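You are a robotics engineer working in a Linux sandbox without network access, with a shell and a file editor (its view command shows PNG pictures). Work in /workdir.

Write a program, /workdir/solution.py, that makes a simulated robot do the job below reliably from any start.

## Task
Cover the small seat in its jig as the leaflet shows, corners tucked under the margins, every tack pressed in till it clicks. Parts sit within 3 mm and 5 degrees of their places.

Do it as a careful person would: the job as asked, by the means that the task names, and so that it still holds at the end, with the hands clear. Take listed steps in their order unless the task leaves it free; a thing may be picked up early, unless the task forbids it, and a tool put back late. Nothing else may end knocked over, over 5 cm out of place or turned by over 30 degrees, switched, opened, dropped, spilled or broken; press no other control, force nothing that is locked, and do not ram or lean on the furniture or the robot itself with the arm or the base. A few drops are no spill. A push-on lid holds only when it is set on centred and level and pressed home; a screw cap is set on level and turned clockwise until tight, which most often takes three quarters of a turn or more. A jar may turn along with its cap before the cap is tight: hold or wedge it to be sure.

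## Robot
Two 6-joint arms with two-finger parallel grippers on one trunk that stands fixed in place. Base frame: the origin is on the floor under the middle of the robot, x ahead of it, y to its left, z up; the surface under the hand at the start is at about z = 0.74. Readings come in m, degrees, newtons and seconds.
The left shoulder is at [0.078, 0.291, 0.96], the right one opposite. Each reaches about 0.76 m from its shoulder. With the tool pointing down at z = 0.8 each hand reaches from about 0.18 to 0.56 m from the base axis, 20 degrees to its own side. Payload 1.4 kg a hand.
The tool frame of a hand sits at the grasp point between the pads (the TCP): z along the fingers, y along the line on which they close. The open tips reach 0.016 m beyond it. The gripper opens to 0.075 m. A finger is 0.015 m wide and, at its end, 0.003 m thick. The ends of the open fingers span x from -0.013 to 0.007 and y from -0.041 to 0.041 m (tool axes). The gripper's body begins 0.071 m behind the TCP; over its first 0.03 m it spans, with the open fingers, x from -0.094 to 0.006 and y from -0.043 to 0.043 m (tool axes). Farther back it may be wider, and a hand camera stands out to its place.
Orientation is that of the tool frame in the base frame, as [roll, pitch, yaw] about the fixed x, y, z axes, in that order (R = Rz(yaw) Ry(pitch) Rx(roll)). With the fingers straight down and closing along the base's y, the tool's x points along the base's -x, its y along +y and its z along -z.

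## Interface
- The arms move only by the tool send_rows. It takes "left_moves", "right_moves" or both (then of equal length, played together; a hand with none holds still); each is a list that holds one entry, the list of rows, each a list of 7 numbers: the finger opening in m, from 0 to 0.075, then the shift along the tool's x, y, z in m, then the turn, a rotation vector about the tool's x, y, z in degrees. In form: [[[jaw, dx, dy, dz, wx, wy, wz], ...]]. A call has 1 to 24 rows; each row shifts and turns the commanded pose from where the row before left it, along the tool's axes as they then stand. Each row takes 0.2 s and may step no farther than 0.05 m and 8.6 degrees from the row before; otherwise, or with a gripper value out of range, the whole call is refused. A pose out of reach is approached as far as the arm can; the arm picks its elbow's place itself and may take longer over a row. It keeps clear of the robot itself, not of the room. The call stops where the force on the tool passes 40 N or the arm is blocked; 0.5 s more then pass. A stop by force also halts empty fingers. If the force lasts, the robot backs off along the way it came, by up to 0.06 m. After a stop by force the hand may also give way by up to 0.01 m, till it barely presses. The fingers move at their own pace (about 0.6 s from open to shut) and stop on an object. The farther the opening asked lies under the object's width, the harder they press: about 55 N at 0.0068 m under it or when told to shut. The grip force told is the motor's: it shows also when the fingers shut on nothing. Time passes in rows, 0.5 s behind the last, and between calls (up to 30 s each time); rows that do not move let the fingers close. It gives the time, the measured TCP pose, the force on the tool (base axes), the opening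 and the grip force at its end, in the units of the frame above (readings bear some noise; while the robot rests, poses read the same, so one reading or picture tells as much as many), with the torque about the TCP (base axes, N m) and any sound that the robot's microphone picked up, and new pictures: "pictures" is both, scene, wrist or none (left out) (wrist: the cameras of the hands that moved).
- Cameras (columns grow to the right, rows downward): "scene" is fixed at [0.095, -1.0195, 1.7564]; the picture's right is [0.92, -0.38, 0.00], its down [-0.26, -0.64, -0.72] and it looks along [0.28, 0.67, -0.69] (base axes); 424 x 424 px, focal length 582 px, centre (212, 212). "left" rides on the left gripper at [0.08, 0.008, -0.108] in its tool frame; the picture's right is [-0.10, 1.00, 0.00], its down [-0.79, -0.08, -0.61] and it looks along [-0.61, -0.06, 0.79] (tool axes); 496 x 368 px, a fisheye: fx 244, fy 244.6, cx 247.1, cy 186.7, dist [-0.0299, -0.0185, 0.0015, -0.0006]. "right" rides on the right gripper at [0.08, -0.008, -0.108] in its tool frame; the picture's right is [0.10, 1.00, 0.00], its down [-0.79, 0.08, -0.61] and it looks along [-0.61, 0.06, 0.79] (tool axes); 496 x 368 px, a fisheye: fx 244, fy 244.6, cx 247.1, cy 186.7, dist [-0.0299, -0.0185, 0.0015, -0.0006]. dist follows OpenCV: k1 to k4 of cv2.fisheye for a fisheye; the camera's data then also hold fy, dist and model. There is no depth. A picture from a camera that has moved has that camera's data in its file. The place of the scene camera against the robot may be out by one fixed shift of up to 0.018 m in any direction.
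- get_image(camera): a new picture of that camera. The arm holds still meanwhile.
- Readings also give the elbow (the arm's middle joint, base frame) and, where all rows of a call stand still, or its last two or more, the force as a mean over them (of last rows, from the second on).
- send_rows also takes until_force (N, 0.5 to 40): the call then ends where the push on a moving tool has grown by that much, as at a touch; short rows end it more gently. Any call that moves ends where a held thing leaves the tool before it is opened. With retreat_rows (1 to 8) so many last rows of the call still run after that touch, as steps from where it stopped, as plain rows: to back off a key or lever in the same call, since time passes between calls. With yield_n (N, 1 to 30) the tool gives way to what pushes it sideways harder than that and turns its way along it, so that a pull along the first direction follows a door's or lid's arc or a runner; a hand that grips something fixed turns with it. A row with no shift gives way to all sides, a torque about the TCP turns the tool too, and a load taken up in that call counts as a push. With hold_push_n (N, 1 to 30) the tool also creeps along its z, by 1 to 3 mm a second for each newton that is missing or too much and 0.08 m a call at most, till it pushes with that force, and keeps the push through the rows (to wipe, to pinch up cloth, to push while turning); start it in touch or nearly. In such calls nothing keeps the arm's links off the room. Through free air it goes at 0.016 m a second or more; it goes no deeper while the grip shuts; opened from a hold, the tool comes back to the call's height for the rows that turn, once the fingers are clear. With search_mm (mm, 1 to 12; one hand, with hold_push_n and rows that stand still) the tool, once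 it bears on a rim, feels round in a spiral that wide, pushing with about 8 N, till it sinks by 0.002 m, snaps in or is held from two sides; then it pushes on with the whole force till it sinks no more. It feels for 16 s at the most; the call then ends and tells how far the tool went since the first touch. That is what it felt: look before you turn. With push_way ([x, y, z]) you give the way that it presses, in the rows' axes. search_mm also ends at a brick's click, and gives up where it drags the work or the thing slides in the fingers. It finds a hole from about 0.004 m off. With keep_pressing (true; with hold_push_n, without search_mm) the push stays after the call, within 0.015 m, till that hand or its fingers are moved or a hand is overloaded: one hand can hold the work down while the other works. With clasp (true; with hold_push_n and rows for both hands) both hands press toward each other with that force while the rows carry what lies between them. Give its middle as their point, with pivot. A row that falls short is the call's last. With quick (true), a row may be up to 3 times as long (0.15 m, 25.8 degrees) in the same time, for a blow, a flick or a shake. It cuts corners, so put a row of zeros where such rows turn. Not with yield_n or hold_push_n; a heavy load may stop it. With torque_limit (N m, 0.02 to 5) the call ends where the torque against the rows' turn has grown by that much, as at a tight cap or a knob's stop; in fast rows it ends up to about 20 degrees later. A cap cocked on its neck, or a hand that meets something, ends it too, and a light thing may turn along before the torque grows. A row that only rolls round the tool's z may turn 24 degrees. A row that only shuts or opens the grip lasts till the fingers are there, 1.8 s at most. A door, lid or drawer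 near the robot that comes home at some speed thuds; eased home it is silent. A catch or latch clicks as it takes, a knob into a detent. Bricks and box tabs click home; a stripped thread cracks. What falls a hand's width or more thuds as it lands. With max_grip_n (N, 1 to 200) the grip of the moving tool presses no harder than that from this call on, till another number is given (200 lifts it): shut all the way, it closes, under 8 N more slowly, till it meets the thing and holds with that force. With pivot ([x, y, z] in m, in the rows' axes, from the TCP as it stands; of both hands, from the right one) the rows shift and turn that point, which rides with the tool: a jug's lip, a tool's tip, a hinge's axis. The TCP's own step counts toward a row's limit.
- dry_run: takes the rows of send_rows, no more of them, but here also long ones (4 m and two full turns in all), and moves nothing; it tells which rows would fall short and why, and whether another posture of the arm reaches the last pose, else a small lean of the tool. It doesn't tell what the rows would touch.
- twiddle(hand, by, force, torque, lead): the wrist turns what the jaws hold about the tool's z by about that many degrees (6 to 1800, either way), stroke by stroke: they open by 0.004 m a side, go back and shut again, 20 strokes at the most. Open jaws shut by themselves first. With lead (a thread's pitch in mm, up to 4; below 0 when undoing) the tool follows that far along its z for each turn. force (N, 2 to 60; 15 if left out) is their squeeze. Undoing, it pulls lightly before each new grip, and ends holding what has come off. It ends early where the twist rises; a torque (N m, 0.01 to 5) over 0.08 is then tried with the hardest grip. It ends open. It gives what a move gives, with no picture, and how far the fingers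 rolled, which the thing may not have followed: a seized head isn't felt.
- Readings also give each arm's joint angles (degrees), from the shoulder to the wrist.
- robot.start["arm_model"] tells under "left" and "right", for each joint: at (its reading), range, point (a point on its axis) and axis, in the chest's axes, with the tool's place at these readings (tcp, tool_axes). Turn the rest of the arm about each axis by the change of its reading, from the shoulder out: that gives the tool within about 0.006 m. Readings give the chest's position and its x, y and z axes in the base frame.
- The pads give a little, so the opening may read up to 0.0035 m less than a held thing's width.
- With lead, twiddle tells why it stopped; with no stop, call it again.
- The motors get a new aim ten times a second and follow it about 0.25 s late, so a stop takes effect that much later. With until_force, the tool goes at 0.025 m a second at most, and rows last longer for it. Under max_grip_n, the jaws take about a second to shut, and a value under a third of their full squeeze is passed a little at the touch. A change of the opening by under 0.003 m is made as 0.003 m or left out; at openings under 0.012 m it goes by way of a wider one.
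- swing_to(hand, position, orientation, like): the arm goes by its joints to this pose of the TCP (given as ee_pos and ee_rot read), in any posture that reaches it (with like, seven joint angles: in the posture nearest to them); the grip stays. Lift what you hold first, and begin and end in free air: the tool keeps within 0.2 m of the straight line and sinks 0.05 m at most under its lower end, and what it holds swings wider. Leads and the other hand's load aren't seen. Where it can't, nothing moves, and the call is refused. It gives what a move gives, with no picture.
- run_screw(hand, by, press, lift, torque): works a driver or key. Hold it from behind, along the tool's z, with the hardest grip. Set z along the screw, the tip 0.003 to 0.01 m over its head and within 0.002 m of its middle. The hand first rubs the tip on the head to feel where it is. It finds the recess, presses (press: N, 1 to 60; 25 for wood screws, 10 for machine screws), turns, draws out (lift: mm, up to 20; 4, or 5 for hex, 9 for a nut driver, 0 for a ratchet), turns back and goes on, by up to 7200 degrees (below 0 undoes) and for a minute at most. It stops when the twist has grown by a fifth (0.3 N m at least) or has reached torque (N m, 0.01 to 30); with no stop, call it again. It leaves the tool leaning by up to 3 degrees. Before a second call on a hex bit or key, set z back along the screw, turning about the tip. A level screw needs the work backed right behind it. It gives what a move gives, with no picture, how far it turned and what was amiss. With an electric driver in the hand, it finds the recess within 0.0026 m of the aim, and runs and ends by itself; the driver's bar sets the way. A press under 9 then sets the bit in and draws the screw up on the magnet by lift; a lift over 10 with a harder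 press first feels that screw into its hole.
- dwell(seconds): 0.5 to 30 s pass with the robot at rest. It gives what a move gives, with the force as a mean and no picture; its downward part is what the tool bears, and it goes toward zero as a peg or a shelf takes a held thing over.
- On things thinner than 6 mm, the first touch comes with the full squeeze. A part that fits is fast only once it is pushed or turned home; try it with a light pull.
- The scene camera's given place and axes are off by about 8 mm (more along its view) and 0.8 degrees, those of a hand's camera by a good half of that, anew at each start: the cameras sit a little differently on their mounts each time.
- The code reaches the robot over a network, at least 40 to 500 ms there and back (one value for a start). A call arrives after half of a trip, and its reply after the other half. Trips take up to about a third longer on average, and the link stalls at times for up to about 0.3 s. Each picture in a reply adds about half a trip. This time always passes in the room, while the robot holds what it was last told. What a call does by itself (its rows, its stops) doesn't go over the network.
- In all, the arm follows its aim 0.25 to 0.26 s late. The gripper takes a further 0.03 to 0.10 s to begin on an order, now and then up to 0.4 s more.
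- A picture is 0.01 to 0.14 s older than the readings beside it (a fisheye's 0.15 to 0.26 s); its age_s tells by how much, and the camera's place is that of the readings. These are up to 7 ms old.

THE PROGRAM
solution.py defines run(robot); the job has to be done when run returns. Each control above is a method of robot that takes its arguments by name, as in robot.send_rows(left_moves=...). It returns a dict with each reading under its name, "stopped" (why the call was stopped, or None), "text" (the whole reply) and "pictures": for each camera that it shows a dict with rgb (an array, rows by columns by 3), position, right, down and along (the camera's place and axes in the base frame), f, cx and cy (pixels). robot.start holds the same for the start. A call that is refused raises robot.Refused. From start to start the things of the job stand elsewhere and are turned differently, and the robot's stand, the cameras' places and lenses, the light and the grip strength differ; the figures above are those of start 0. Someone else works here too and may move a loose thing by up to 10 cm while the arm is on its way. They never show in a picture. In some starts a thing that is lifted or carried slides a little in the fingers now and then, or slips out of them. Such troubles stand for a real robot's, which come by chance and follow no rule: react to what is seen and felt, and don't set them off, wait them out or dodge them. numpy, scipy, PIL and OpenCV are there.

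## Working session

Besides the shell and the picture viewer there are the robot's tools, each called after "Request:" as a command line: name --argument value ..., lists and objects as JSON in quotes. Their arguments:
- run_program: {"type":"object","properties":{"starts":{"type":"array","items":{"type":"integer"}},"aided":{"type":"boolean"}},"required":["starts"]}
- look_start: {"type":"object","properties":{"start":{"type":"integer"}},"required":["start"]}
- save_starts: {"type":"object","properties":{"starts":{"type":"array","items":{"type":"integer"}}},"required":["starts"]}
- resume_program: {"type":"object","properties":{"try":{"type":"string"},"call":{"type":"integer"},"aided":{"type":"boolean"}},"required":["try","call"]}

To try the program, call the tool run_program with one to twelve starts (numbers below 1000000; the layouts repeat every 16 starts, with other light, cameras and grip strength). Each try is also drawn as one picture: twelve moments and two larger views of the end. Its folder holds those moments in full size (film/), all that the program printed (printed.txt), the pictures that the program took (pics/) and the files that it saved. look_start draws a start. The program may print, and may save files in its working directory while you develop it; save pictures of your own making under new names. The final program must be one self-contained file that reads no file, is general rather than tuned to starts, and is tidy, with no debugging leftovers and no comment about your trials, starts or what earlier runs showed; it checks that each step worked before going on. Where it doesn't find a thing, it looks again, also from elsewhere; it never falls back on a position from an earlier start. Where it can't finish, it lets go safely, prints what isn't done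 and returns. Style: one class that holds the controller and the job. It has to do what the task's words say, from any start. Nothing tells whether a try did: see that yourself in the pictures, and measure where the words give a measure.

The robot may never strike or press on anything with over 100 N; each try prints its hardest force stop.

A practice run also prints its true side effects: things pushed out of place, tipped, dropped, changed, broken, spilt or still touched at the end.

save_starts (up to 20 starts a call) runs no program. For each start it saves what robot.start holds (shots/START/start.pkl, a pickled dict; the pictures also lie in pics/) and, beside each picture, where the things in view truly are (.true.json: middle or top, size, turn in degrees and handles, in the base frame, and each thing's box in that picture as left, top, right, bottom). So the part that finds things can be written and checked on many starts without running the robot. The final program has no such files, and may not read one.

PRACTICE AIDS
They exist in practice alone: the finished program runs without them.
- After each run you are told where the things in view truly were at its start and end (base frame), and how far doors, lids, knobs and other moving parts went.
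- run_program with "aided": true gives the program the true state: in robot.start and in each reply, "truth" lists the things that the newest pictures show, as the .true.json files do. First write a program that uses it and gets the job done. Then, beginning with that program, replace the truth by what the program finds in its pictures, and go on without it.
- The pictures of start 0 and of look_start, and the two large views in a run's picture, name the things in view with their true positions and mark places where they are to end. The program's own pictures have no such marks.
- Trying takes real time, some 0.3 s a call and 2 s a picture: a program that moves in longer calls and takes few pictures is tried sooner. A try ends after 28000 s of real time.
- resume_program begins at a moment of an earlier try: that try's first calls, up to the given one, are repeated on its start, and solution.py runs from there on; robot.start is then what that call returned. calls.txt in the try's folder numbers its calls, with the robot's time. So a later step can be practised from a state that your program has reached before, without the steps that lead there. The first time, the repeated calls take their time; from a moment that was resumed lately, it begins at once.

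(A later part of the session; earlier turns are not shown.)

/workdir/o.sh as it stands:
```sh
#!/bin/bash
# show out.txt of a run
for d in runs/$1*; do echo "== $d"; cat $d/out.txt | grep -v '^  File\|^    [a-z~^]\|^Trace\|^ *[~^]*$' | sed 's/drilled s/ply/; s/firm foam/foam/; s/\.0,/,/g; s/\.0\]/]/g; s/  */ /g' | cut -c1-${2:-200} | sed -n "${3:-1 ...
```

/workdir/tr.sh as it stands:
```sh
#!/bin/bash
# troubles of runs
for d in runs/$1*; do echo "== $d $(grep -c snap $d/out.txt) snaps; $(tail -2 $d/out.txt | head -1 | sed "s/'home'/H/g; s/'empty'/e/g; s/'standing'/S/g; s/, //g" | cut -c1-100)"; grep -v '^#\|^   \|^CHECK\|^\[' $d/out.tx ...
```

Request:
run_program --starts '[0,1,2,3,4,5,6,7]' --aided true

```text
start 0: the program ran to its end; ended at 1495 s after 609 calls; force stops 1, the hardest at 40 N; side effects: none; picture: runs/043_start0/film.png
truly, at the start (base frame, m): firm foam slab middle [0.535, 0.225, 0.775], turned -90.0 degrees; drilled seat ply middle [0.535, -0.385, 0.765], turned -90.0 degrees; press tack middle [0.369, 0.065, 0.76], turned 102.0 degrees; press tack middle [0.4, 0.233, 0.76], turned 176.0 degrees; press tack middle [0.331, 0.334, 0.76], turned -90.0 degrees; press tack middle [0.453, 0.385, 0.748], turned 67.0 degrees; press tack middle [0.41, 0.267, 0.76], turned 49.0 degrees; press tack middle [0.34, -0.099, 0.76], turned -162.0 degrees; press tack middle [0.287, -0.024, 0.751], turned 170.0 degrees; press tack middle [0.334, -0.478, 0.76], turned 177.0 degrees; press tack middle [0.323, -0.291, 0.76], turned -22.0 degrees; press tack middle [0.315, -0.232, 0.76], turned -87.0 degrees; front linen margin middle [0.403, -0.08, 0.812], turned to -35.1 degrees (shut -60.0, open 93.0); front right linen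 corner middle [0.418, -0.197, 0.811], turned to -35.1 degrees (shut -60.0, open 93.0); front left linen corner middle [0.418, 0.037, 0.811], turned to -35.1 degrees (shut -60.0, open 93.0); right linen margin middle [0.51, -0.211, 0.812], turned to -35.1 degrees (shut -60.0, open 93.0)
truly, at the end (base frame, m): firm foam slab middle [0.512, -0.079, 0.771], turned -90.0 degrees; drilled seat ply middle [0.511, -0.08, 0.79], turned -90.0 degrees; press tack middle [0.541, 0.02, 0.798], turned 175.0 degrees; press tack middle [0.587, -0.021, 0.798], turned 174.0 degrees; press tack middle [0.435, -0.02, 0.798], turned 112.0 degrees; press tack middle [0.435, -0.08, 0.798], turned 161.0 degrees; press tack middle [0.481, 0.021, 0.798], turned 173.0 degrees; press tack middle [0.541, -0.182, 0.798], turned 165.0 degrees; press tack middle [0.435, -0.14, 0.798], turned -97.0 degrees; press tack middle [0.587, -0.081, 0.798], turned -122.0 degrees; press tack middle [0.481, -0.181, 0.798], turned 169.0 degrees; press tack middle [0.587, -0.141, 0.798], turned 167.0 degrees; yellow air stapler magazine slide middle [0.365, 0.818, 0.762], slid to 0.0 (shut 0.0, open 0.11); yellow air stapler hose coupler middle [0.256, 0.882, 0.762], turned -82.0 degrees; front right linen corner middle [0.439, -0.177, 0.796], turned to 90.7 degrees (shut -60.0, open 93.0)
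truly, parts that move: front linen margin turns from -60 (shut) to 93 (open) degrees: -35.1 at the start, -35.6 to 91.7 on the way, 91.2 at the end; front right linen corner turns from -60 (shut) to 93 (open) degrees: -35.1 at the start, -35.5 to 91.2 on the way, 90.7 at the end; front left linen corner turns from -60 (shut) to 93 (open) degrees: -35.1 at the start, -35.7 to 91.2 on the way, 90.7 at the end; right linen margin turns from -60 (shut) to 93 (open) degrees: -35.1 at the start, -35.7 to 91.8 on the way, 91.2 at the end; left linen margin turns from -60 (shut) to 93 (open) degrees: -35.1 at the start, -36.4 to 91.7 on the way, 91.1 at the end; back left linen corner turns from -60 (shut) to 93 (open) degrees: -35.1 at the start, -35.7 to 91.3 on the way, 90.7 at the end; yellow air stapler magazine slide slides from 0 (shut) to 110 (open) mm: 0 at the start, 0 to 0 on the way, 0 at the end; yellow air stapler trigger turns from 0 (shut) to 14 (open) degrees: -0 at the start, -0 to -0 on the way, -0 at the end

start 1: the program ran to its end; ended at 1445 s after 558 calls; force stops 0; side effects: none; picture: runs/043_start1/film.png
truly, at the start (base frame, m): firm foam slab middle [0.585, 0.275, 0.775], turned -90.0 degrees; drilled seat ply middle [0.585, -0.335, 0.765], turned -90.0 degrees; press tack middle [0.398, 0.15, 0.76], turned 53.0 degrees; press tack middle [0.336, 0.083, 0.748], turned -107.0 degrees; press tack middle [0.372, 0.002, 0.76], turned 58.0 degrees; press tack middle [0.365, 0.331, 0.76], turned 5.0 degrees; press tack middle [0.419, 0.411, 0.76], turned -2.0 degrees; press tack middle [0.423, -0.077, 0.76], turned -34.0 degrees; press tack middle [0.341, -0.42, 0.748], turned 100.0 degrees; press tack middle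 [0.377, -0.367, 0.76], turned 12.0 degrees; press tack middle [0.428, -0.175, 0.76], turned -54.0 degrees; press tack middle [0.452, -0.334, 0.76], turned -99.0 degrees; front left linen corner middle [0.468, 0.087, 0.811], turned to -35.1 degrees (shut -60.0, open 93.0); front linen margin middle [0.454, -0.03, 0.812], turned to -35.1 degrees (shut -60.0, open 93.0); left linen margin middle [0.56, 0.101, 0.812], turned to -35.1 degrees (shut -60.0, open 93.0); front right linen corner middle [0.468, -0.147, 0.811], turned to -35.1 degrees (shut -60.0, open 93.0)
truly, at the end (base frame, m): firm foam slab middle [0.562, -0.028, 0.771], turned -90.0 degrees; drilled seat ply middle [0.562, -0.029, 0.79], turned -90.0 degrees; press tack middle [0.532, 0.072, 0.798], turned 146.0 degrees; press tack middle [0.592, 0.072, 0.798], turned 166.0 degrees; press tack middle [0.592, -0.13, 0.798], turned -154.0 degrees; press tack middle [0.486, 0.031, 0.798], turned 138.0 degrees; press tack middle [0.486, -0.029, 0.798], turned 151.0 degrees; press tack middle [0.638, -0.089, 0.798], turned -166.0 degrees; press tack middle [0.638, 0.031, 0.798], turned -162.0 degrees; press tack middle [0.486, -0.089, 0.798], turned -162.0 degrees; press tack middle [0.532, -0.13, 0.798], turned -168.0 degrees; press tack middle [0.638, -0.029, 0.798], turned -160.0 degrees
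truly, parts that move: front left linen corner turns from -60 (shut) to 93 (open) degrees: -35.1 at the start, -35.7 to 91.2 on the way, 90.6 at the end; front linen margin turns from -60 (shut) to 93 (open) degrees: -35.1 at the start, -36.2 to 91.8 on the way, 91.1 at the end; left linen margin turns from -60 (shut) to 93 (open) degrees: -35.1 at the start, -35.7 to 91.7 on the way, 91.1 at the end; front right linen corner turns from -60 (shut) to 93 (open) degrees: -35.1 at the start, -36.2 to 91.5 on the way, 90.6 at the end; right linen margin turns from -60 (shut) to 93 (open) degrees: -35.1 at the start, -35.5 to 92 on the way, 91 at the end; yellow air stapler magazine slide slides from 0 (shut) to 110 (open) mm: 0 at the start, 0 to 0 on the way, 0 at the end; back right linen corner turns from -60 (shut) to 93 (open) degrees: -35.1 at the start, -35.4 to 91.5 on the way, 90.7 at the end; back left linen corner turns from -60 (shut) to 93 (open) degrees: -35.1 at the start, -36 to 91.2 on the way, 90.7 at the end

start 2: the program ran to its end; ended at 144 s after 78 calls; force stops 0; side effects: none; picture: runs/043_start2/film.png
truly, at the start (base frame, m): firm foam slab middle [0.535, 0.275, 0.775], turned -90.0 degrees; drilled seat ply middle [0.535, -0.335, 0.765], turned -90.0 degrees; press tack middle [0.29, 0.115, 0.75], turned -173.0 degrees; press tack middle [0.354, 0.441, 0.748], turned 165.0 degrees; press tack middle [0.312, 0.213, 0.76], turned -88.0 degrees; press tack middle [0.284, 0.028, 0.748], turned -50.0 degrees; press tack middle [0.366, 0.23, 0.766], turned -10.0 degrees; press tack middle [0.351, -0.142, 0.76], turned -3.0 degrees; press tack middle [0.343, -0.504, 0.748], turned 4.0 degrees; press tack middle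 [0.331, -0.398, 0.76], turned 135.0 degrees; press tack middle [0.332, -0.245, 0.76], turned -3.0 degrees; press tack middle [0.357, -0.206, 0.76], turned -167.0 degrees; front left linen corner middle [0.418, 0.087, 0.811], turned to -35.1 degrees (shut -60.0, open 93.0); front linen margin middle [0.404, -0.03, 0.812], turned to -35.1 degrees (shut -60.0, open 93.0); front right linen corner middle [0.418, -0.147, 0.811], turned to -35.1 degrees (shut -60.0, open 93.0); left linen margin middle [0.51, 0.101, 0.812], turned to -35.1 degrees (shut -60.0, open 93.0)
truly, at the end (base frame, m): firm foam slab middle [0.527, 0.229, 0.804], turned -90.0 degrees; drilled seat ply middle [0.535, -0.335, 0.765], turned -90.0 degrees; press tack middle [0.29, 0.115, 0.75], turned -173.0 degrees; press tack middle [0.316, 0.213, 0.76], turned -1.0 degrees; press tack middle [0.284, 0.028, 0.748], turned -50.0 degrees; press tack middle [0.366, 0.23, 0.766], turned -10.0 degrees; press tack middle [0.343, -0.504, 0.748], turned 4.0 degrees; press tack middle [0.333, -0.395, 0.76], turned 48.0 degrees; press tack middle [0.332, -0.248, 0.76], turned -89.0 degrees; press tack middle [0.358, -0.21, 0.76], turned -81.0 degrees; front right linen corner middle [0.418, -0.148, 0.811], turned to -35.1 degrees (shut -60.0, open 93.0)
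truly, parts that move: front left linen corner turns from -60 (shut) to 93 (open) degrees: -35.1 at the start, -35.1 to -35.1 on the way, -35.1 at the end; front linen margin turns from -60 (shut) to 93 (open) degrees: -35.1 at the start, -35.1 to -35.1 on the way, -35.1 at the end; front right linen corner turns from -60 (shut) to 93 (open) degrees: -35.1 at the start, -35.1 to -35.1 on the way, -35.1 at the end; left linen margin turns from -60 (shut) to 93 (open) degrees: -35.1 at the start, -60 to -35.1 on the way, -60 at the end; back left linen corner turns from -60 (shut) to 93 (open) degrees: -35.1 at the start, -35.2 to -35.1 on the way, -35.2 at the end; yellow air stapler magazine slide slides from 0 (shut) to 110 (open) mm: 0 at the start, 0 to 0 on the way, 0 at the end; right linen margin turns from -60 (shut) to 93 (open) degrees: -35.1 at the start, -35.1 to -35.1 on the way, -35.1 at the end; back right linen corner turns from -60 (shut) to 93 (open) degrees: -35.1 at the start, -35.1 to -35.1 on the way, -35.1 at the end

start 3: the program ran to its end; ended at 456 s after 186 calls; force stops 4, the hardest at 43 N; side effects: none; picture: runs/043_start3/film.png
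truly, at the start (base frame, m): firm foam slab middle [0.535, 0.175, 0.775], turned -90.0 degrees; drilled seat ply middle [0.535, -0.435, 0.765], turned -90.0 degrees; press tack middle [0.33, -0.166, 0.76], turned 52.0 degrees; press tack middle [0.374, -0.131, 0.76], turned -82.0 degrees; press tack middle [0.285, 0.162, 0.748], turned -13.0 degrees; press tack middle [0.285, 0.109, 0.748], turned -24.0 degrees; press tack middle [0.355, 0.33, 0.751], turned 99.0 degrees; press tack middle [0.367, -0.309, 0.76], turned -89.0 degrees; press tack middle [0.279, -0.404, 0.751], turned -179.0 degrees; press tack middle [0.366, -0.599, 0.748], turned -126.0 degrees; press tack middle [0.382, -0.561, 0.76], turned -53.0 degrees; press tack middle [0.324, -0.459, 0.76], turned -16.0 degrees; front right linen corner middle [0.418, -0.247, 0.811], turned to -35.1 degrees (shut -60.0, open 93.0); front linen margin middle [0.403, -0.13, 0.812], turned to -35.1 degrees (shut -60.0, open 93.0); front left linen corner middle [0.418, -0.013, 0.811], turned to -35.1 degrees (shut -60.0, open 93.0); right linen margin middle [0.51, -0.261, 0.812], turned to -35.1 degrees (shut -60.0, open 93.0)
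truly, at the end (base frame, m): firm foam slab middle [0.514, -0.128, 0.771], turned -91.0 degrees; drilled seat ply middle [0.513, -0.128, 0.79], turned -90.0 degrees; press tack middle [0.335, -0.167, 0.76], turned -34.0 degrees; press tack middle [0.379, -0.13, 0.76], turned 4.0 degrees; press tack middle [0.285, 0.162, 0.748], turned -13.0 degrees; press tack middle [0.285, 0.109, 0.748], turned -24.0 degrees; press tack middle [0.355, 0.33, 0.751], turned 99.0 degrees; press tack middle [0.372, -0.308, 0.76], turned -4.0 degrees; press tack middle [0.279, -0.404, 0.751], turned -179.0 degrees; press tack middle [0.366, -0.599, 0.748], turned -126.0 degrees; press tack middle [0.385, -0.558, 0.76], turned 34.0 degrees; press tack middle [0.326, -0.455, 0.76], turned 70.0 degrees; front right linen corner middle [0.441, -0.225, 0.796], turned to 90.5 degrees (shut -60.0, open 93.0); right linen margin middle [0.513, -0.233, 0.798], turned to 90.9 degrees (shut -60.0, open 93.0)
truly, parts that move: front right linen corner turns from -60 (shut) to 93 (open) degrees: -35.1 at the start, -35.4 to 92.6 on the way, 90.5 at the end; front linen margin turns from -60 (shut) to 93 (open) degrees: -35.1 at the start, -60 to -35.1 on the way, -59.4 at the end; front left linen corner turns from -60 (shut) to 93 (open) degrees: -35.1 at the start, -35.2 to 90.7 on the way, 90.3 at the end; right linen margin turns from -60 (shut) to 93 (open) degrees: -35.1 at the start, -35.7 to 91.2 on the way, 90.9 at the end; back right linen corner turns from -60 (shut) to 93 (open) degrees: -35.1 at the start, -35.7 to 92.9 on the way, 90.7 at the end; yellow air stapler magazine slide slides from 0 (shut) to 110 (open) mm: 0 at the start, 0 to 0 on the way, 0 at the end; yellow air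 stapler trigger turns from 0 (shut) to 14 (open) degrees: -0 at the start, -0 to -0 on the way, -0 at the end; left linen margin turns from -60 (shut) to 93 (open) degrees: -35.1 at the start, -35.3 to 91.3 on the way, 90.7 at the end

start 4: the program ran to its end; ended at 1641 s after 623 calls; force stops 3, the hardest at 40 N; side effects: none; picture: runs/043_start4/film.png
truly, at the start (base frame, m): firm foam slab middle [0.535, 0.125, 0.775], turned -90.0 degrees; drilled seat ply middle [0.535, -0.485, 0.765], turned -90.0 degrees; press tack middle [0.32, -0.176, 0.76], turned -106.0 degrees; press tack middle [0.399, 0.132, 0.76], turned -9.0 degrees; press tack middle [0.289, 0.084, 0.75], turned -172.0 degrees; press tack middle [0.408, 0.06, 0.76], turned 91.0 degrees; press tack middle [0.325, 0.142, 0.76], turned 0.0 degrees; press tack middle [0.306, -0.581, 0.76], turned -5.0 degrees; press tack middle [0.398, -0.58, 0.76], turned 86.0 degrees; press tack middle [0.288, -0.302, 0.748], turned -103.0 degrees; press tack middle [0.285, -0.495, 0.751], turned 137.0 degrees; press tack middle [0.369, -0.322, 0.76], turned -56.0 degrees; front left linen corner middle [0.418, -0.063, 0.811], turned to -35.1 degrees (shut -60.0, open 93.0); left linen margin middle [0.51, -0.049, 0.812], turned to -35.1 degrees (shut -60.0, open 93.0); front right linen corner middle [0.418, -0.297, 0.811], turned to -35.1 degrees (shut -60.0, open 93.0); front linen margin middle [0.403, -0.18, 0.812], turned to -35.1 degrees (shut -60.0, open 93.0)
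truly, at the end (base frame, m): firm foam slab middle [0.51, -0.179, 0.771], turned -90.0 degrees; drilled seat ply middle [0.512, -0.18, 0.79], turned -90.0 degrees; press tack middle [0.543, -0.281, 0.798], turned 157.0 degrees; press tack middle [0.436, -0.12, 0.798], turned 156.0 degrees; press tack middle [0.482, -0.079, 0.798], turned 147.0 degrees; press tack middle [0.542, -0.079, 0.798], turned 167.0 degrees; press tack middle [0.436, -0.18, 0.798], turned 166.0 degrees; press tack middle [0.588, -0.12, 0.798], turned -134.0 degrees; press tack middle [0.436, -0.24, 0.798], turned -144.0 degrees; press tack middle [0.588, -0.24, 0.798], turned -165.0 degrees; press tack middle [0.588, -0.18, 0.798], turned -178.0 degrees; press tack middle [0.483, -0.281, 0.798], turned 155.0 degrees; front right linen corner middle [0.439, -0.277, 0.796], turned to 90.7 degrees (shut -60.0, open 93.0); right linen margin middle [0.512, -0.284, 0.798], turned to 91.2 degrees (shut -60.0, open 93.0); front linen margin middle [0.432, -0.18, 0.798], turned to 91.2 degrees (shut -60.0, open 93.0)
truly, parts that move: front left linen corner turns from -60 (shut) to 93 (open) degrees: -35.1 at the start, -38.6 to 91.1 on the way, 90.7 at the end; left linen margin turns from -60 (shut) to 93 (open) degrees: -35.1 at the start, -35.1 to 91.7 on the way, 91.2 at the end; front right linen corner turns from -60 (shut) to 93 (open) degrees: -35.1 at the start, -35.1 to 91.3 on the way, 90.7 at the end; front linen margin turns from -60 (shut) to 93 (open) degrees: -35.1 at the start, -42.9 to 91.8 on the way, 91.2 at the end; yellow air stapler magazine slide slides from 0 (shut) to 110 (open) mm: 0 at the start, 0 to 0 on the way, 0 at the end; right linen margin turns from -60 (shut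) to 93 (open) degrees: -35.1 at the start, -35.9 to 91.9 on the way, 91.2 at the end; yellow air stapler trigger turns from 0 (shut) to 14 (open) degrees: -0 at the start, -0 to -0 on the way, -0 at the end; back right linen corner turns from -60 (shut) to 93 (open) degrees: -35.1 at the start, -36.6 to 91.1 on the way, 90.7 at the end

start 5: the program ran to its end; ended at 1769 s after 692 calls; force stops 1, the hardest at 40 N; side effects: none; picture: runs/043_start5/film.png
truly, at the start (base frame, m): firm foam slab middle [0.535, 0.275, 0.775], turned -90.0 degrees; drilled seat ply middle [0.535, -0.335, 0.765], turned -90.0 degrees; press tack middle [0.431, 0.426, 0.748], turned -75.0 degrees; press tack middle [0.284, 0.385, 0.748], turned 46.0 degrees; press tack middle [0.304, 0.02, 0.76], turned 24.0 degrees; press tack middle [0.314, 0.298, 0.76], turned -14.0 degrees; press tack middle [0.462, 0.422, 0.748], turned -177.0 degrees; press tack middle [0.29, -0.194, 0.751], turned 136.0 degrees; press tack middle [0.367, 0.003, 0.76], turned 84.0 degrees; press tack middle [0.339, -0.36, 0.76], turned 37.0 degrees; press tack middle [0.303, -0.097, 0.76], turned 62.0 degrees; press tack middle [0.409, -0.379, 0.76], turned 180.0 degrees; front left linen corner middle [0.418, 0.087, 0.811], turned to -35.1 degrees (shut -60.0, open 93.0); left linen margin middle [0.51, 0.101, 0.812], turned to -35.1 degrees (shut -60.0, open 93.0); front right linen corner middle [0.418, -0.147, 0.811], turned to -35.1 degrees (shut -60.0, open 93.0); right linen margin middle [0.51, -0.161, 0.812], turned to -35.1 degrees (shut -60.0, open 93.0)
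truly, at the end (base frame, m): firm foam slab middle [0.509, -0.028, 0.771], turned -90.0 degrees; drilled seat ply middle [0.51, -0.03, 0.79], turned -90.0 degrees; press tack middle [0.586, -0.03, 0.798], turned 157.0 degrees; press tack middle [0.586, 0.03, 0.798], turned -145.0 degrees; press tack middle [0.586, -0.09, 0.798], turned 175.0 degrees; press tack middle [0.434, -0.09, 0.798], turned -110.0 degrees; yellow air stapler magazine slide middle [0.365, 0.868, 0.762], slid to 0.0 (shut 0.0, open 0.11)
truly, parts that move: front left linen corner turns from -60 (shut) to 93 (open) degrees: -35.1 at the start, -35.3 to 91.2 on the way, 90.7 at the end; left linen margin turns from -60 (shut) to 93 (open) degrees: -35.1 at the start, -37.4 to 91.7 on the way, 91.2 at the end; front right linen corner turns from -60 (shut) to 93 (open) degrees: -35.1 at the start, -35.3 to 91.2 on the way, 90.7 at the end; right linen margin turns from -60 (shut) to 93 (open) degrees: -35.1 at the start, -35.5 to 91.7 on the way, 91.2 at the end; front linen margin turns from -60 (shut) to 93 (open) degrees: -35.1 at the start, -42.8 to 91.7 on the way, 91.2 at the end; back right linen corner turns from -60 (shut) to 93 (open) degrees: -35.1 at the start, -35.4 to 91.4 on the way, 90.7 at the end; yellow air stapler magazine slide slides from 0 (shut) to 110 (open) mm: 0 at the start, 0 to 0 on the way, 0 at the end; back left linen corner turns from -60 (shut) to 93 (open) degrees: -35.1 at the start, -35.4 to 91.3 on the way, 90.7 at the end

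start 6: the program ran to its end; ended at 1472 s after 618 calls; force stops 2, the hardest at 40 N; side effects: none; picture: runs/043_start6/film.png
truly, at the start (base frame, m): firm foam slab middle [0.485, 0.275, 0.775], turned -90.0 degrees; drilled seat ply middle [0.485, -0.335, 0.765], turned -90.0 degrees; press tack middle [0.261, 0.162, 0.76], turned -80.0 degrees; press tack middle [0.334, 0.433, 0.748], turned -92.0 degrees; press tack middle [0.271, 0.241, 0.76], turned 25.0 degrees; press tack middle [0.265, 0.02, 0.76], turned -135.0 degrees; press tack middle [0.235, 0.308, 0.748], turned 16.0 degrees; press tack middle [0.257, -0.163, 0.76], turned -101.0 degrees; press tack middle [0.261, -0.425, 0.76], turned -63.0 degrees; press tack middle [0.27, -0.236, 0.76], turned -65.0 degrees; press tack middle [0.27, -0.202, 0.76], turned -64.0 degrees; press tack middle [0.36, -0.403, 0.76], turned 6.0 degrees; front right linen corner middle [0.368, -0.147, 0.811], turned to -35.1 degrees (shut -60.0, open 93.0); right linen margin middle [0.46, -0.161, 0.812], turned to -35.1 degrees (shut -60.0, open 93.0); front left linen corner middle [0.368, 0.087, 0.811], turned to -35.1 degrees (shut -60.0, open 93.0); left linen margin middle [0.46, 0.101, 0.812], turned to -35.1 degrees (shut -60.0, open 93.0)
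truly, at the end (base frame, m): firm foam slab middle [0.46, -0.031, 0.771], turned -90.0 degrees; drilled seat ply middle [0.462, -0.031, 0.79], turned -90.0 degrees; press tack middle [0.386, 0.029, 0.798], turned 112.0 degrees; press tack middle [0.432, 0.07, 0.798], turned 137.0 degrees; press tack middle [0.538, 0.029, 0.798], turned 179.0 degrees; press tack middle [0.492, 0.07, 0.798], turned 126.0 degrees; press tack middle [0.386, -0.031, 0.798], turned 92.0 degrees; press tack middle [0.491, -0.132, 0.798], turned 175.0 degrees; press tack middle [0.385, -0.091, 0.798], turned -172.0 degrees; press tack middle [0.431, -0.132, 0.798], turned 176.0 degrees; press tack middle [0.537, -0.091, 0.798], turned -164.0 degrees; press tack middle [0.538, -0.031, 0.798], turned -124.0 degrees
truly, parts that move: front right linen corner turns from -60 (shut) to 93 (open) degrees: -35.1 at the start, -36 to 91.2 on the way, 90.7 at the end; right linen margin turns from -60 (shut) to 93 (open) degrees: -35.1 at the start, -39.8 to 91.7 on the way, 91.2 at the end; front left linen corner turns from -60 (shut) to 93 (open) degrees: -35.1 at the start, -35.6 to 91.3 on the way, 90.7 at the end; left linen margin turns from -60 (shut) to 93 (open) degrees: -35.1 at the start, -35.6 to 91.9 on the way, 91.2 at the end; back right linen corner turns from -60 (shut) to 93 (open) degrees: -35.1 at the start, -35.8 to 91.2 on the way, 90.7 at the end; front linen margin turns from -60 (shut) to 93 (open) degrees: -35.1 at the start, -35.6 to 91.7 on the way, 91.2 at the end; yellow air stapler magazine slide slides from 0 (shut) to 110 (open) mm: 0 at the start, 0 to 0 on the way, 0 at the end; back left linen corner turns from -60 (shut) to 93 (open) degrees: -35.1 at the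 start, -35.7 to 91.4 on the way, 90.7 at the end

start 7: the program ran to its end; ended at 1638 s after 665 calls; force stops 1, the hardest at 40 N; side effects: none; picture: runs/043_start7/film.png
truly, at the start (base frame, m): firm foam slab middle [0.485, 0.225, 0.775], turned -90.0 degrees; drilled seat ply middle [0.485, -0.385, 0.765], turned -90.0 degrees; press tack middle [0.356, 0.146, 0.76], turned -36.0 degrees; press tack middle [0.265, 0.057, 0.76], turned 25.0 degrees; press tack middle [0.266, 0.225, 0.76], turned 48.0 degrees; press tack middle [0.273, 0.17, 0.76], turned 120.0 degrees; press tack middle [0.34, 0.339, 0.76], turned 131.0 degrees; press tack middle [0.344, -0.267, 0.76], turned 158.0 degrees; press tack middle [0.242, -0.425, 0.748], turned 121.0 degrees; press tack middle [0.306, -0.059, 0.76], turned -79.0 degrees; press tack middle [0.271, -0.177, 0.76], turned -7.0 degrees; press tack middle [0.343, -0.358, 0.76], turned -152.0 degrees; front left linen corner middle [0.368, 0.037, 0.811], turned to -35.1 degrees (shut -60.0, open 93.0); left linen margin middle [0.46, 0.051, 0.812], turned to -35.1 degrees (shut -60.0, open 93.0); front right linen corner middle [0.368, -0.197, 0.811], turned to -35.1 degrees (shut -60.0, open 93.0); right linen margin middle [0.46, -0.211, 0.812], turned to -35.1 degrees (shut -60.0, open 93.0)
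truly, at the end (base frame, m): firm foam slab middle [0.46, -0.078, 0.771], turned -90.0 degrees; drilled seat ply middle [0.461, -0.079, 0.79], turned -90.0 degrees; press tack middle [0.536, -0.019, 0.798], turned 121.0 degrees; press tack middle [0.49, 0.022, 0.798], turned 176.0 degrees; press tack middle [0.537, -0.079, 0.798], turned 166.0 degrees; press tack middle [0.43, 0.022, 0.798], turned 171.0 degrees; press tack middle [0.384, -0.019, 0.798], turned 163.0 degrees; press tack middle [0.431, -0.18, 0.798], turned -177.0 degrees; press tack middle [0.385, -0.079, 0.798], turned -146.0 degrees; press tack middle [0.491, -0.18, 0.798], turned 171.0 degrees; press tack middle [0.537, -0.139, 0.798], turned -128.0 degrees; press tack middle [0.385, -0.139, 0.798], turned -165.0 degrees; yellow air stapler magazine slide middle [0.315, 0.818, 0.762], slid to 0.0 (shut 0.0, open 0.11); front right linen corner middle [0.388, -0.176, 0.796], turned to 90.7 degrees (shut -60.0, open 93.0); yellow air stapler trigger middle [0.364, 0.864, 0.762], turned to -0.0 degrees (shut 0.0, open 14.0); yellow air stapler hose coupler middle [0.206, 0.882, 0.762], turned -82.0 degrees
truly, parts that move: front left linen corner turns from -60 (shut) to 93 (open) degrees: -35.1 at the start, -35.4 to 91.1 on the way, 90.7 at the end; left linen margin turns from -60 (shut) to 93 (open) degrees: -35.1 at the start, -35.6 to 91.6 on the way, 90.6 at the end; front right linen corner turns from -60 (shut) to 93 (open) degrees: -35.1 at the start, -35.8 to 91.1 on the way, 90.7 at the end; right linen margin turns from -60 (shut) to 93 (open) degrees: -35.1 at the start, -36 to 92.3 on the way, 91.1 at the end; front linen margin turns from -60 (shut) to 93 (open) degrees: -35.1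 at the start, -38.4 to 91.5 on the way, 91.2 at the end; back right linen corner turns from -60 (shut) to 93 (open) degrees: -35.1 at the start, -35.9 to 91.7 on the way, 90.7 at the end; yellow air stapler magazine slide slides from 0 (shut) to 110 (open) mm: 0 at the start, 0 to 0 on the way, 0 at the end; back left linen corner turns from -60 (shut) to 93 (open) degrees: -35.1 at the start, -35.4 to 91.1 on the way, 90.2 at the end
```

```bash
cd /workdir && ./tr.sh 043; ./o.sh 043_start2 220; ./o.sh 043_start3 220
```

```text
== runs/043_start0 10 snaps; [HHHHHHHHHH] cpu 20 t 1494.5
      1 the right arm was stopped on its way; going on
      1 the left arm was stopped on its way; going on
      1 The seat is covered, and all ten tacks have clicked.
   !458 snap stopped in row 2 (left hand): the force on the tool passed its limit at 40 N (the readings are fr
== runs/043_start1 10 snaps; [HHHHHHHHHH] cpu 19 t 1444.4
      1 the left arm was stopped on its way; going on
      1 The seat is covered, and all ten tacks have clicked.
== runs/043_start2 0 snaps; [eeeeeeeeee] cpu 3 t 143.7
      7 the left hand has no clear way; looking again
      1 the foam has left the fingers; looking again
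      1 Not done: the foam doesn't sit in the middle of the seat.
   !53 thud stopped in row 5 (left hand): the held thing left the tool; the commanded pose is now the measured
== runs/043_start3 0 snaps; [eeeeeeeeee] cpu 5 t 456.4
      1 Not done: the front margin doesn't stay down.
   !62 thud, thud None []
   !142 thud stopped in row 18 (right hand): the force on the tool passed its limit at 43 N (the readings are 
   !158 None stopped in row 18 (right hand): the force on the tool passed its limit at 43 N (the readings are 
   !168 None stopped in row 17 (right hand): the force on the tool passed its limit at 42 N (the readings are 
   !178 thud stopped in row 16 (right hand): the force on the tool passed its limit at 40 N (the readings are 
== runs/043_start4 10 snaps; [HHHHHHHHHH] cpu 18 t 1641.0
      1 the right hand doesn't get to its place; looking again
      1 The seat is covered, and all ten tacks have clicked.
   !256 snap stopped in row 2 (right hand): the force on the tool passed its limit at 40 N (the readings are f
   !379 snap stopped in row 2 (right hand): the force on the tool passed its limit at 40 N (the readings are f
   !614 snap stopped in row 2 (right hand): the force on the tool passed its limit at 40 N (the readings are f
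== runs/043_start5 10 snaps; [HHHHHHHHHH] cpu 25 t 1769.1
      1 the right arm was stopped on its way; going on
      1 the ply has left the fingers; looking again
      1 the left arm was stopped on its way; going on
      1 a tack isn't where it was; going on
      1 a tack has moved; going on
      1 a tack doesn't come to lie right; going on
      1 The seat is covered, and all ten tacks have clicked.
   !76 None stopped in row 6 (right hand): the held thing left the tool; the commanded pose is now the measure
   !404 snap stopped in row 2 (left hand): the force on the tool passed its limit at 40 N (the readings are fr
== runs/043_start6 10 snaps; [HHHHHHHHHH] cpu 19 t 1471.9
      2 a tack has moved; going on
      1 the left arm was stopped on its way; going on
      1 the left arm was stopped on its way
      1 The seat is covered, and all ten tacks have clicked.
   !411 snap stopped in row 2 (right hand): the force on the tool passed its limit at 40 N (the readings are f
   !499 snap stopped in row 2 (right hand): the force on the tool passed its limit at 40 N (the readings are f
== runs/043_start7 10 snaps; [HHHHHHHHHH] cpu 21 t 1638.3
      3 neither hand can get at a tack; going on
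      2 the right arm was stopped on its way; going on
      1 the foam has left the fingers; looking again
      1 The seat is covered, and all ten tacks have clicked.
   !51 None stopped in row 7 (left hand): the held thing left the tool; the commanded pose is now the measured
   !382 snap stopped in row 2 (left hand): the force on the tool passed its limit at 40 N (the readings are fr
== runs/043_start2
#45 l found [ 0.0249 0.3055 0.0379 0.0001 -0. -0.0004] t 87 p [-30 40 142] w 0.075
 truth [('foam', [25, 305, 23], -90, 0), ('ply', [25, -305, 13], -90, 0)] {}
#45 l plan left [25. 0.] 0.016 [0. 0. 0.004] t 87 p [-30 40 142] w 0.075
 !53 thud stopped in row 5 (left hand): the held thing left the tool; the commanded pose is now the measured o []
the foam has left the fingers; looking again
#56 l found [ 0.0157 0.2636 0.0679 -0.2793 -0.0032 -0.0222] t 109 p [ 7 194 120] w 0.075
 truth [('foam', [17, 259, 52], -90, 15), ('ply', [25, -305, 13], -90, 0)] {'left margin': -60.0}
#56 l plan left [25. 0.] 0.016 [0. 0. 0.004] t 109 p [ 7 194 120] w 0.075
the left hand has no clear way; looking again
#60 l found [ 0.017 0.2643 0.0673 -0.2794 -0.0024 -0.017 ] t 115 p [ 14 253 151] w 0.075
 truth [('foam', [17, 259, 52], -90, 15), ('ply', [25, -305, 13], -90, 0)] {'left margin': -60.0}
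#60 l plan left [25. 0.] 0.016 [0. 0. 0.004] t 115 p [ 14 253 151] w 0.075
the left hand has no clear way; looking again
#63 l found [ 0.0169 0.2644 0.0675 -0.2792 -0.0027 -0.019 ] t 119 p [ 14 254 153] w 0.075
 truth [('foam', [17, 259, 52], -90, 15), ('ply', [25, -305, 13], -90, 0)] {'left margin': -60.0}
#63 l plan left [25. 0.] 0.016 [0. 0. 0.004] t 119 p [ 14 254 153] w 0.075
the left hand has no clear way; looking again
#66 l found [ 0.0169 0.2642 0.0671 -0.2794 -0.0024 -0.017 ] t 124 p [ 14 255 152] w 0.075
 truth [('foam', [17, 259, 52], -90, 15), ('ply', [25, -305, 13], -90, 0)] {'left margin': -60.0}
#66 l plan left [25. 0.] 0.016 [0. 0. 0.004] t 124 p [ 14 255 152] w 0.075
the left hand has no clear way; looking again
#69 l found [ 0.0171 0.2643 0.0671 -0.2792 -0.0026 -0.0183] t 128 p [ 15 255 152] w 0.075
 truth [('foam', [17, 259, 52], -90, 15), ('ply', [25, -305, 13], -90, 0)] {'left margin': -60.0}
#69 l plan left [25. 0.] 0.016 [0. 0. 0.004] t 128 p [ 15 255 152] w 0.075
the left hand has no clear way; looking again
#72 l found [ 0.0173 0.2643 0.0669 -0.2793 -0.0028 -0.0196] t 132 p [ 15 256 151] w 0.075
 truth [('foam', [17, 259, 52], -90, 15), ('ply', [25, -305, 13], -90, 0)] {'left margin': -60.0}
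#72 l plan left [25. 0.] 0.016 [0. 0. 0.004] t 132 p [ 15 256 151] w 0.075
the left hand has no clear way; looking again
#75 l found [ 0.0171 0.2644 0.067 -0.2793 -0.0023 -0.0162] t 137 p [ 14 256 151] w 0.075
 truth [('foam', [17, 259, 52], -90, 15), ('ply', [25, -305, 13], -90, 0)] {'left margin': -60.0}
#75 l plan left [25. 0.] 0.016 [0. 0. 0.004] t 137 p [ 14 256 151] w 0.075
the left hand has no clear way; looking again
Not done: the foam doesn't sit in the middle of the seat.
['empty', 'empty', 'empty', 'empty', 'empty', 'empty', 'empty', 'empty', 'empty', 'empty'] cpu 3 t 143.7
CHECKPOINT end 78
== runs/043_start3
#45 l found [0.0253 0.3053 0.0379 0.0001 0. 0. ] t 92 p [-31 41 143] w 0.075
 truth [('foam', [25, 305, 23], -90, 0), ('ply', [25, -305, 13], -90, 0)] {}
#45 l plan left [31. -5.1405] 0.016 [0. 0. 0.004] t 92 p [-31 41 143] w 0.075
 !62 thud, thud None []
#68 r found [ 0. 0.0009 0.0333 -0.0001 0. -0.0041] t 147 p [-14 5 120] w 0.075
 truth [('foam', [0, 1, 19], -90, 0), ('ply', [25, -305, 13], -90, 0)] {'front margin': -60, 'back margin': -59.9}
#68 r found [ 0.0251 -0.3051 0.017 -0.0017 0.0018 -0.0006] t 147 p [-14 5 120] w 0.075
 truth [('foam', [0, 1, 19], -90, 0), ('ply', [25, -305, 13], -90, 0)] {'front margin': -60, 'back margin': -59.9}
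#68 r plan right [25. 0.] 0.0 [0. 0. 0.034] t 147 p [-14 5 120] w 0.075
#89 r found [-0.0007 0.0011 0.0435 -0. 0.0014 -0.0016] t 196 p [-12 8 129] w 0.075
 truth [('foam', [0, 2, 19], -91, 0), ('ply', [-1, 2, 38], -90, 0)] {'front margin': -60.0}
 !142 thud stopped in row 18 (right hand): the force on the tool passed its limit at 43 N (the readings are fro ['stops so far: 1, the hardest at 43 N']
 !158 None stopped in row 18 (right hand): the force on the tool passed its limit at 43 N (the readings are fro ['stops so far: 2, the hardest at 43 N']
 !168 None stopped in row 17 (right hand): the force on the tool passed its limit at 42 N (the readings are fro ['stops so far: 3, the hardest at 43 N']
 !178 thud stopped in row 16 (right hand): the force on the tool passed its limit at 40 N (the readings are fro ['stops so far: 4, the hardest at 43 N']
Not done: the front margin doesn't stay down.
['empty', 'empty', 'empty', 'empty', 'empty', 'empty', 'empty', 'empty', 'empty', 'empty'] cpu 5 t 456.4
CHECKPOINT end 186
```

```bash
cd /workdir && cat lg.py; for r in 0 1 5 6 7; do echo == $r; grep -B2 -A1 'stopped on its way\|has moved\|neither hand\|lie right\|where it was' runs/043_start$r/out.txt | cut -c1-170; done
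```

```text
"lg.py RUN from to: replay a run and list calls"
import os,sys,inspect as I
run=sys.argv[1]; os.environ['CORE']=f'/workdir/runs/{run}'; a,b=int(sys.argv[2]),int(sys.argv[3])
from devx import *
import devx,core
core.print=lambda *a:None; devx.say=lambda *a:None; VERB[0]=0
r=Replay(run)
class Done(BaseException): pass
class Y(X):
    def take(s,reply):
        X.take(s,reply)
        if r.n>=a and s.active:
            A=s.active; k=r.log[r.i][1]; rows=(k.get('left_moves') or k.get('right_moves'))[0]
            who=[f.function for f in I.stack(0)[2:6] if f.function not in('send','<module>','ease')]
            p,R=s.tool(A); T=[t for t in (r.truth or []) if any(n in t['name'] for n in ('tack','foam','ply'))]
            t=min(T,key=lambda t:np.linalg.norm(s.loc(t['centre'])-p)) if T and reply.get('pictures') else None
            f=lambda v:str(np.round(v).astype(int).tolist()).replace(' ','')
            print(r.n,'/'.join(who[:3]),len(rows),'p',f(p*1000),'lag',f(s.lag(A)*1000),round(np.degrees(np.linalg.norm(rotvec(A.aim[1].T@A.now.rot))),1),'q',f(np.degrees(A.now.q)),'F',f(reply[A.side+'_contact_force']),'w',round(A.width*1000,1),reply.get('heard') or '',(reply['stopped'] or '')[:70],(f(s.loc(t['centre'])*1000),t['tilt']) if t else '')
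        if r.n>=b: raise Done
base=f'/workdir/runs/{run}/base.txt'
try:
    if os.path.exists(base):
        s=Y.load(r,open(base).read().strip()); s.set_tacks()
    else: Y(r).run()
except Done: pass
== 0
   !237 snap None []
#237 r jab 0.009000000000000001 t 582 p [ 72 -61 107] w 0.0
the right arm was stopped on its way; going on
#242 r inspect 1.2 159 | mid [-186 -207    8] 90 err [-0.7  0.7 -0. ] 91 | t 590 p [-151 -201   59] w 0.0597
--
   !418 snap None []
#418 l jab 0.009000000000000001 t 1034 p [ 27 103 108] w 0.0
the left arm was stopped on its way; going on
#423 l inspect 0.91 0 | mid [-114  317   11] 180 err [-3.7  0.6  3. ] 91 | t 1041 p [-92 303  54] w 0.0597
== 1
   !432 snap None []
#432 l jab 0.009000000000000001 t 1131 p [ 26 103 112] w 0.0007
the left arm was stopped on its way; going on
#437 l inspect 1.3 154 | mid [-163  181    8] 90 err [-0.8  1.  -0. ] 91 | t 1138 p [-131  160   59] w 0.0602
== 5
#216 l shift head -39 0 4.0 left t 564 p [-151  112   60] w 0.0595
#218 l again head 0.98 [ 0.1 -0.8  0. ] | mid [-170  135    8] 90 err [ 1.5 -1.7 -0. ] 91 | t 570 p [-177  143   41] w 0.0274
a tack doesn't come to lie right; going on
#231 l inspect 1.1 35 | mid [-153   36    8] 90 err [ 1.  -0.2 -0. ] 91 | t 599 p [-172    6   58] w 0.0598
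--
   !314 snap None []
#314 l jab 0.009000000000000001 t 818 p [ 68  64 111] w 0.0
the left arm was stopped on its way; going on
#319 l inspect 1.04 162 | mid [-197  333    8] 90 err [-1.5  1.6 -0. ] 91 | t 828 p [-163  323   58] w 0.0604
--
#541 r inspect 1.0 0 | mid [-220 -163   -1] 180 err [-0.2  0.9  0. ] 180 | t 1389 p [-224 -140   39] w 0.0603
#541 r shift pin -60 40 0.4 right t 1389 p [-224 -140   39] w 0.0603
a tack has moved; going on
#548 r inspect 1.26 -143 | mid [-170 -334    8] 90 err [-0.6 -0.7 -0. ] 91 | t 1409 p [-134 -327   55] w 0.0597
--
#628 r inspect 1.21 0 | mid [-219 -164   -1] 180 err [0.7 0.4 0. ] 180 | t 1608 p [-196 -147   41] w 0.0597
#628 r shift pin -45 40 0.6 right t 1608 p [-196 -147   41] w 0.0597
the right arm was stopped on its way; going on
a tack isn't where it was; going on
#638 r inspect 1.12 0 | mid [-219 -164   -1] 180 err [1.  0.4 0. ] 180 | t 1632 p [-204 -148   39] w 0.0597
== 6
#209 l inspect 1.24 98 | mid [-195  194    8] 90 err [-0.1  0.8 -0. ] 91 | t 500 p [-178  166   51] w 0.0597
#212 l again head 1.07 [-0.2  0.2  0. ] | mid [-195  194    8] 90 err [-0.5  1.  -0. ] 91 | t 508 p [-193  180   44] w 0.0289
the left arm was stopped on its way; going on
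#229 l inspect 1.13 -155 | mid [-188  267    8] 90 err [-0.8 -0.7 -0. ] 91 | t 550 p [-157  256   56] w 0.0597
--
#271 l inspect 1.36 -166 | mid [-226  338   -4] 90 err [-1.  -0.3  0. ] 91 | t 652 p [-189  333   45] w 0.0601
#271 l shift pin 14 0 0.6 left t 652 p [-189  333   45] w 0.0601
a tack has moved; going on
#277 l inspect 1.05 86 | mid [-126  464   -4] 90 err [0.1 0.8 0. ] 91 | t 664 p [-96 468  38] w 0.0601
--
#566 l inspect 1.2 -165 | mid [-226  338   -4] 90 err [-0.9 -0.4  0. ] 91 | t 1358 p [-209  309   45] w 0.0597
#566 l shift pin 15 0 0.6 left t 1358 p [-209  309   45] w 0.0597
a tack has moved; going on
#572 l inspect 1.39 -167 | mid [-226  338   -4] 90 err [-1.2 -0.3  0. ] 91 | t 1370 p [-189  333   41] w 0.0601
--
#616 l standing 8 0.97 t 1465 p [-46  -4 134] w 0.0749
The seat is covered, and all ten tacks have clicked.
the left arm was stopped on its way
['home', 'home', 'home', 'home', 'home', 'home', 'home', 'home', 'home', 'home'] cpu 19 t 1471.9
== 7
#292 r jab 0.009000000000000001 t 723 p [ -43 -104   85] w 0.0
#294 r standing 9 0.9 t 725 p [-24 -97 104] w 0.0
the right arm was stopped on its way; going on
#299 r inspect 1.06 -59 | mid [-216 -346   -4] 90 err [ 1.7 -1.3  0. ] 91 | t 734 p [-193 -351   44] w 0.0597
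neither hand can get at a tack; going on
#304 r inspect 0.92 -154 | mid [-194  133    8] 90 err [-1.5 -0.8 -0. ] 91 | t 746 p [-180  166   62] w 0.0597
--
   !475 snap None ['stops so far: 1, the hardest at 40 N']
#475 r jab 0.009000000000000001 t 1182 p [ 72   1 111] w 0.0
the right arm was stopped on its way; going on
#481 l inspect 1.36 -45 | mid [-116  421    8] 90 err [ 0.7 -1.  -0. ] 91 | t 1195 p [-94 422  59] w 0.0597
--
#576 r standing 3 0.63 t 1431 p [-78 -59  98] w 0.0
#579 r inspect 1.11 -59 | mid [-217 -346   -4] 90 err [ 1.5 -1.4  0. ] 91 | t 1439 p [-196 -362   45] w 0.0603
neither hand can get at a tack; going on
#583 r inspect 1.12 -60 | mid [-216 -346   -4] 90 err [ 1.6 -1.3  0. ] 91 | t 1445 p [-190 -349   45] w 0.0603
neither hand can get at a tack; going on
#616 r inspect 1.17 -56 | mid [-217 -346   -4] 90 err [ 0.9 -0.6  0. ] 91 | t 1518 p [-201 -318   46] w 0.0603
```

```bash
cd /workdir && python lg.py 043_start0 237 241; python lg.py 043_start1 433 435;  python lg.py 043_start5 629 634; python lg.py 043_start6 216 221;  python lg.py 043_start6 617 618; python lg.py 043_start7 295 296; ./o.sh 043_start5 170 | sed -n '/^#19[0-9]\|^#20[0-9]/,/lie right/p'
```

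```text
237 press_tack/set_tacks/run 2 p [72,-61,107] lag [2,1,14] 1.6 q [16,55,53,48,89,6] F [-6,-2,0] w 0.0 snap  
238 travel/press_tack/set_tacks 3 p [71,-60,87] lag [-3,0,-12] 1.3 q [16,59,49,50,88,5] F [-1,-1,0] w 0.0   
239 grip/let_go/recover 1 p [71,-60,87] lag [0,0,0] 0.0 q [16,59,49,50,88,5] F [-2,0,0] w 0.0   
240 nudge/draw_up/let_go 3 p [72,-60,110] lag [1,0,-2] 0.3 q [16,59,43,56,88,5] F [0,0,0] w 0.0   
241 travel/view_ground/inspect 17 p [-151,-202,59] lag [1,-1,1] 0.4 q [2,31,107,47,89,6] F [0,0,0] w 59.7   
433 travel/press_tack/set_tacks 3 p [24,104,82] lag [-3,2,-17] 1.8 q [22,61,48,44,88,-2] F [-3,1,0] w 0.7   
434 grip/let_go/recover 1 p [24,104,82] lag [0,0,0] 0.0 q [22,61,48,44,88,-2] F [-1,0,0] w 0.7   
435 nudge/draw_up/let_go 3 p [24,105,105] lag [0,1,-2] 0.3 q [22,61,42,50,88,-2] F [-5,2,-2] w 0.7   
629 travel/take_tack/stand_tack 24 p [-225,-158,81] lag [1,0,33] 0.4 q [44,6,137,35,132,86] F [0,0,0] w 19.6   
630 grip/let_go/recover 1 p [-225,-158,81] lag [0,0,0] 0.0 q [44,6,137,35,132,86] F [0,1,0] w 19.6   
631 nudge/draw_up/let_go 3 p [-225,-159,101] lag [0,-1,-5] 0.3 q [44,3,135,41,132,86] F [0,0,0] w 19.6   
632 travel/view_ground/inspect 24 p [-23,-102,101] lag [1,-2,-3] 0.5 q [30,50,63,68,97,-81] F [-1,-1,0] w 59.7   
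633 travel/view_ground/inspect 1 p [-23,-102,101] lag [1,-2,-3] 0.5 q [30,50,63,68,97,-81] F [-1,-1,1] w 59.7   
634 picture/look/view_ground 1 p [-23,-102,101] lag [1,-2,-3] 0.5 q [30,50,63,68,97,-81] F [-2,-1,1] w 59.7   ('[-30,-100,46]', 0)
216 steer/close_in/settle 9 p [-194,180,30] lag [-2,2,-8] 1.3 q [52,46,102,59,105,-29] F [0,0,0] w 28.9   
217 steer/take_tack/stand_tack 12 p [-194,180,19] lag [-3,2,-7] 1.3 q [52,48,103,57,105,-29] F [1,-1,0] w 28.9   
218 grip/take_tack/stand_tack 4 p [-193,180,19] lag [-2,2,-7] 1.3 q [52,48,103,57,105,-29] F [1,0,1] w 14.8   
219 nudge/take_tack/stand_tack 3 p [-194,181,42] lag [-3,3,-10] 1.3 q [52,45,103,61,105,-29] F [0,0,0] w 14.8   
220 travel/insert_tack/stand_tack 24 p [67,63,132] lag [0,-1,10] 0.9 q [30,30,103,-7,89,-2] F [0,0,3] w 14.8   
221 travel/insert_tack/stand_tack 3 p [65,64,111] lag [-1,-1,-12] 1.3 q [30,32,105,-11,89,-2] F [1,0,0] w 14.8   
617 travel/park/attempt 24 p [-152,555,235] lag [31,-5,-13] 4.7 q [-43,10,91,64,89,-4] F [1,0,1] w 74.9   
618 travel/park/attempt 3 p [-172,565,238] lag [11,4,-10] 2.2 q [-46,8,92,64,89,-4] F [0,0,0] w 74.9   
295 travel/view_ground/inspect 13 p [-78,-278,62] lag [14,3,5] 2.3 q [-12,33,102,47,88,2] F [1,0,2] w 59.7   
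296 grip/let_go/recover 1 p [-78,-278,62] lag [0,0,0] 0.0 q [-12,33,102,47,88,2] F [-1,0,0] w 59.7   
#197 l inspect 0.92 0 | mid [-154 39 11] 180 err [-3.9 -2.8 5. ] 61 | t 508 p [-172 7 58] w 0.06
#200 l inspect 1.03 0 | mid [-153 40 11] 180 err [-2.6 -1.5 5. ] 61 | t 517 p [-133 39 78] w 0.06
#200 l shift head -120 -30 3.5 left t 517 p [-133 39 78] w 0.06
#203 l again head 0.95 [-1.8 -0.6 0. ] | mid [-154 40 11] 180 err [-4.4 -2.1 5. ] 61 | t 530 p [-152 40 51] w 0.0281
#216 l inspect 0.98 -39 | mid [-170 136 8] 90 err [ 1.6 -0.8 -0. ] 91 | t 564 p [-151 112 60] w 0.0595
#216 l shift head -39 0 4.0 left t 564 p [-151 112 60] w 0.0595
#218 l again head 0.98 [ 0.1 -0.8 0. ] | mid [-170 135 8] 90 err [ 1.5 -1.7 -0. ] 91 | t 570 p [-177 143 41] w 0.0274
a tack doesn't come to lie right; going on
```

```bash
cd /workdir && cat dbg.py; python dbg.py 043_start7 plan_shift; python dbg.py 043_start6 take_tack;  python dbg.py 043_start5 take_tack; ls runs/043_start7/*.pkl runs/043_start6/*.pkl runs/043_start5/*.pkl; ./o.sh 043_start7 170 | grep -A6 '^#616'
```

```text
"dbg.py RUN FUNC: replay a run with its own core; save the state and the arguments where FUNC raises Trouble (first of each place)"
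import os,sys
run=sys.argv[1]; os.environ['CORE']=f'/workdir/runs/{run}'
from devx import *
import devx,core
core.print=lambda *a:None; devx.say=lambda *a:None; VERB[0]=0
r=Replay(run); seen=set()
class Y(X): pass
def hook(name):
    f=getattr(X,name)
    def g(s,*a,**k):
        n=r.n
        try: return f(s,*a,**k)
        except Trouble as t:
            key=(name,str(t),)+tuple(tuple(np.round((x if isinstance(x,np.ndarray) else x.head).ravel()[:3]/0.03)) for x in a[:2] if isinstance(x,np.ndarray) or hasattr(x,'head'))
            if key not in seen and r.n==n:
                seen.add(key); s.args=a; s.save(f'/workdir/runs/{run}/{name}{r.n}'); del s.args; print(run,name,r.n,t)
            raise
    setattr(Y,name,g)
for name in sys.argv[2:]: hook(name)
try: Y(r).run()
except StopIteration: print('log ended')
043_start7 plan_shift 299 neither hand can get at a tack
runs/043_start5/end.pkl
runs/043_start5/folded.pkl
runs/043_start5/log.pkl
runs/043_start6/end.pkl
runs/043_start6/folded.pkl
runs/043_start6/log.pkl
runs/043_start7/end.pkl
runs/043_start7/folded.pkl
runs/043_start7/log.pkl
runs/043_start7/plan_shift299.pkl
#616 r inspect 1.17 -56 | mid [-217 -346 -4] 90 err [ 0.9 -0.6 0. ] 91 | t 1518 p [-201 -318 46] w 0.0603
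#616 r shift head -56 0 -1.3 right t 1518 p [-201 -318 46] w 0.0603
#619 r again head 1.12 [ 2. -1.3 0. ] | mid [-216 -347 -4] 90 err [ 2.3 -2.2 0. ] 91 | t 1528 p [-228 -339 32] w 0.0217
#634 r inspect 1.05 -67 | mid [-160 -93 8] 90 err [ 0.2 -0.8 -0. ] 91 | t 1564 p [-163 -61 59] w 0.06
#637 r again head 0.85 [ 1. -1. 0.] | mid [-159 -94 8] 90 err [ 0.9 -1.9 -0. ] 91 | t 1572 p [-166 -79 43] w 0.0273
#651 r tried 9.9 | mid [-75 2 48] 3 err [-0.1 0.7 -1.8] 4 | t 1610 p [-84 -4 63] w 0.0151
#653 r press 4 right 5 0 t 1612 p [-85 -5 86] w 0.0261
#655 r standing 4 1.1 t 1619 p [-72 2 102] w 0.0
```

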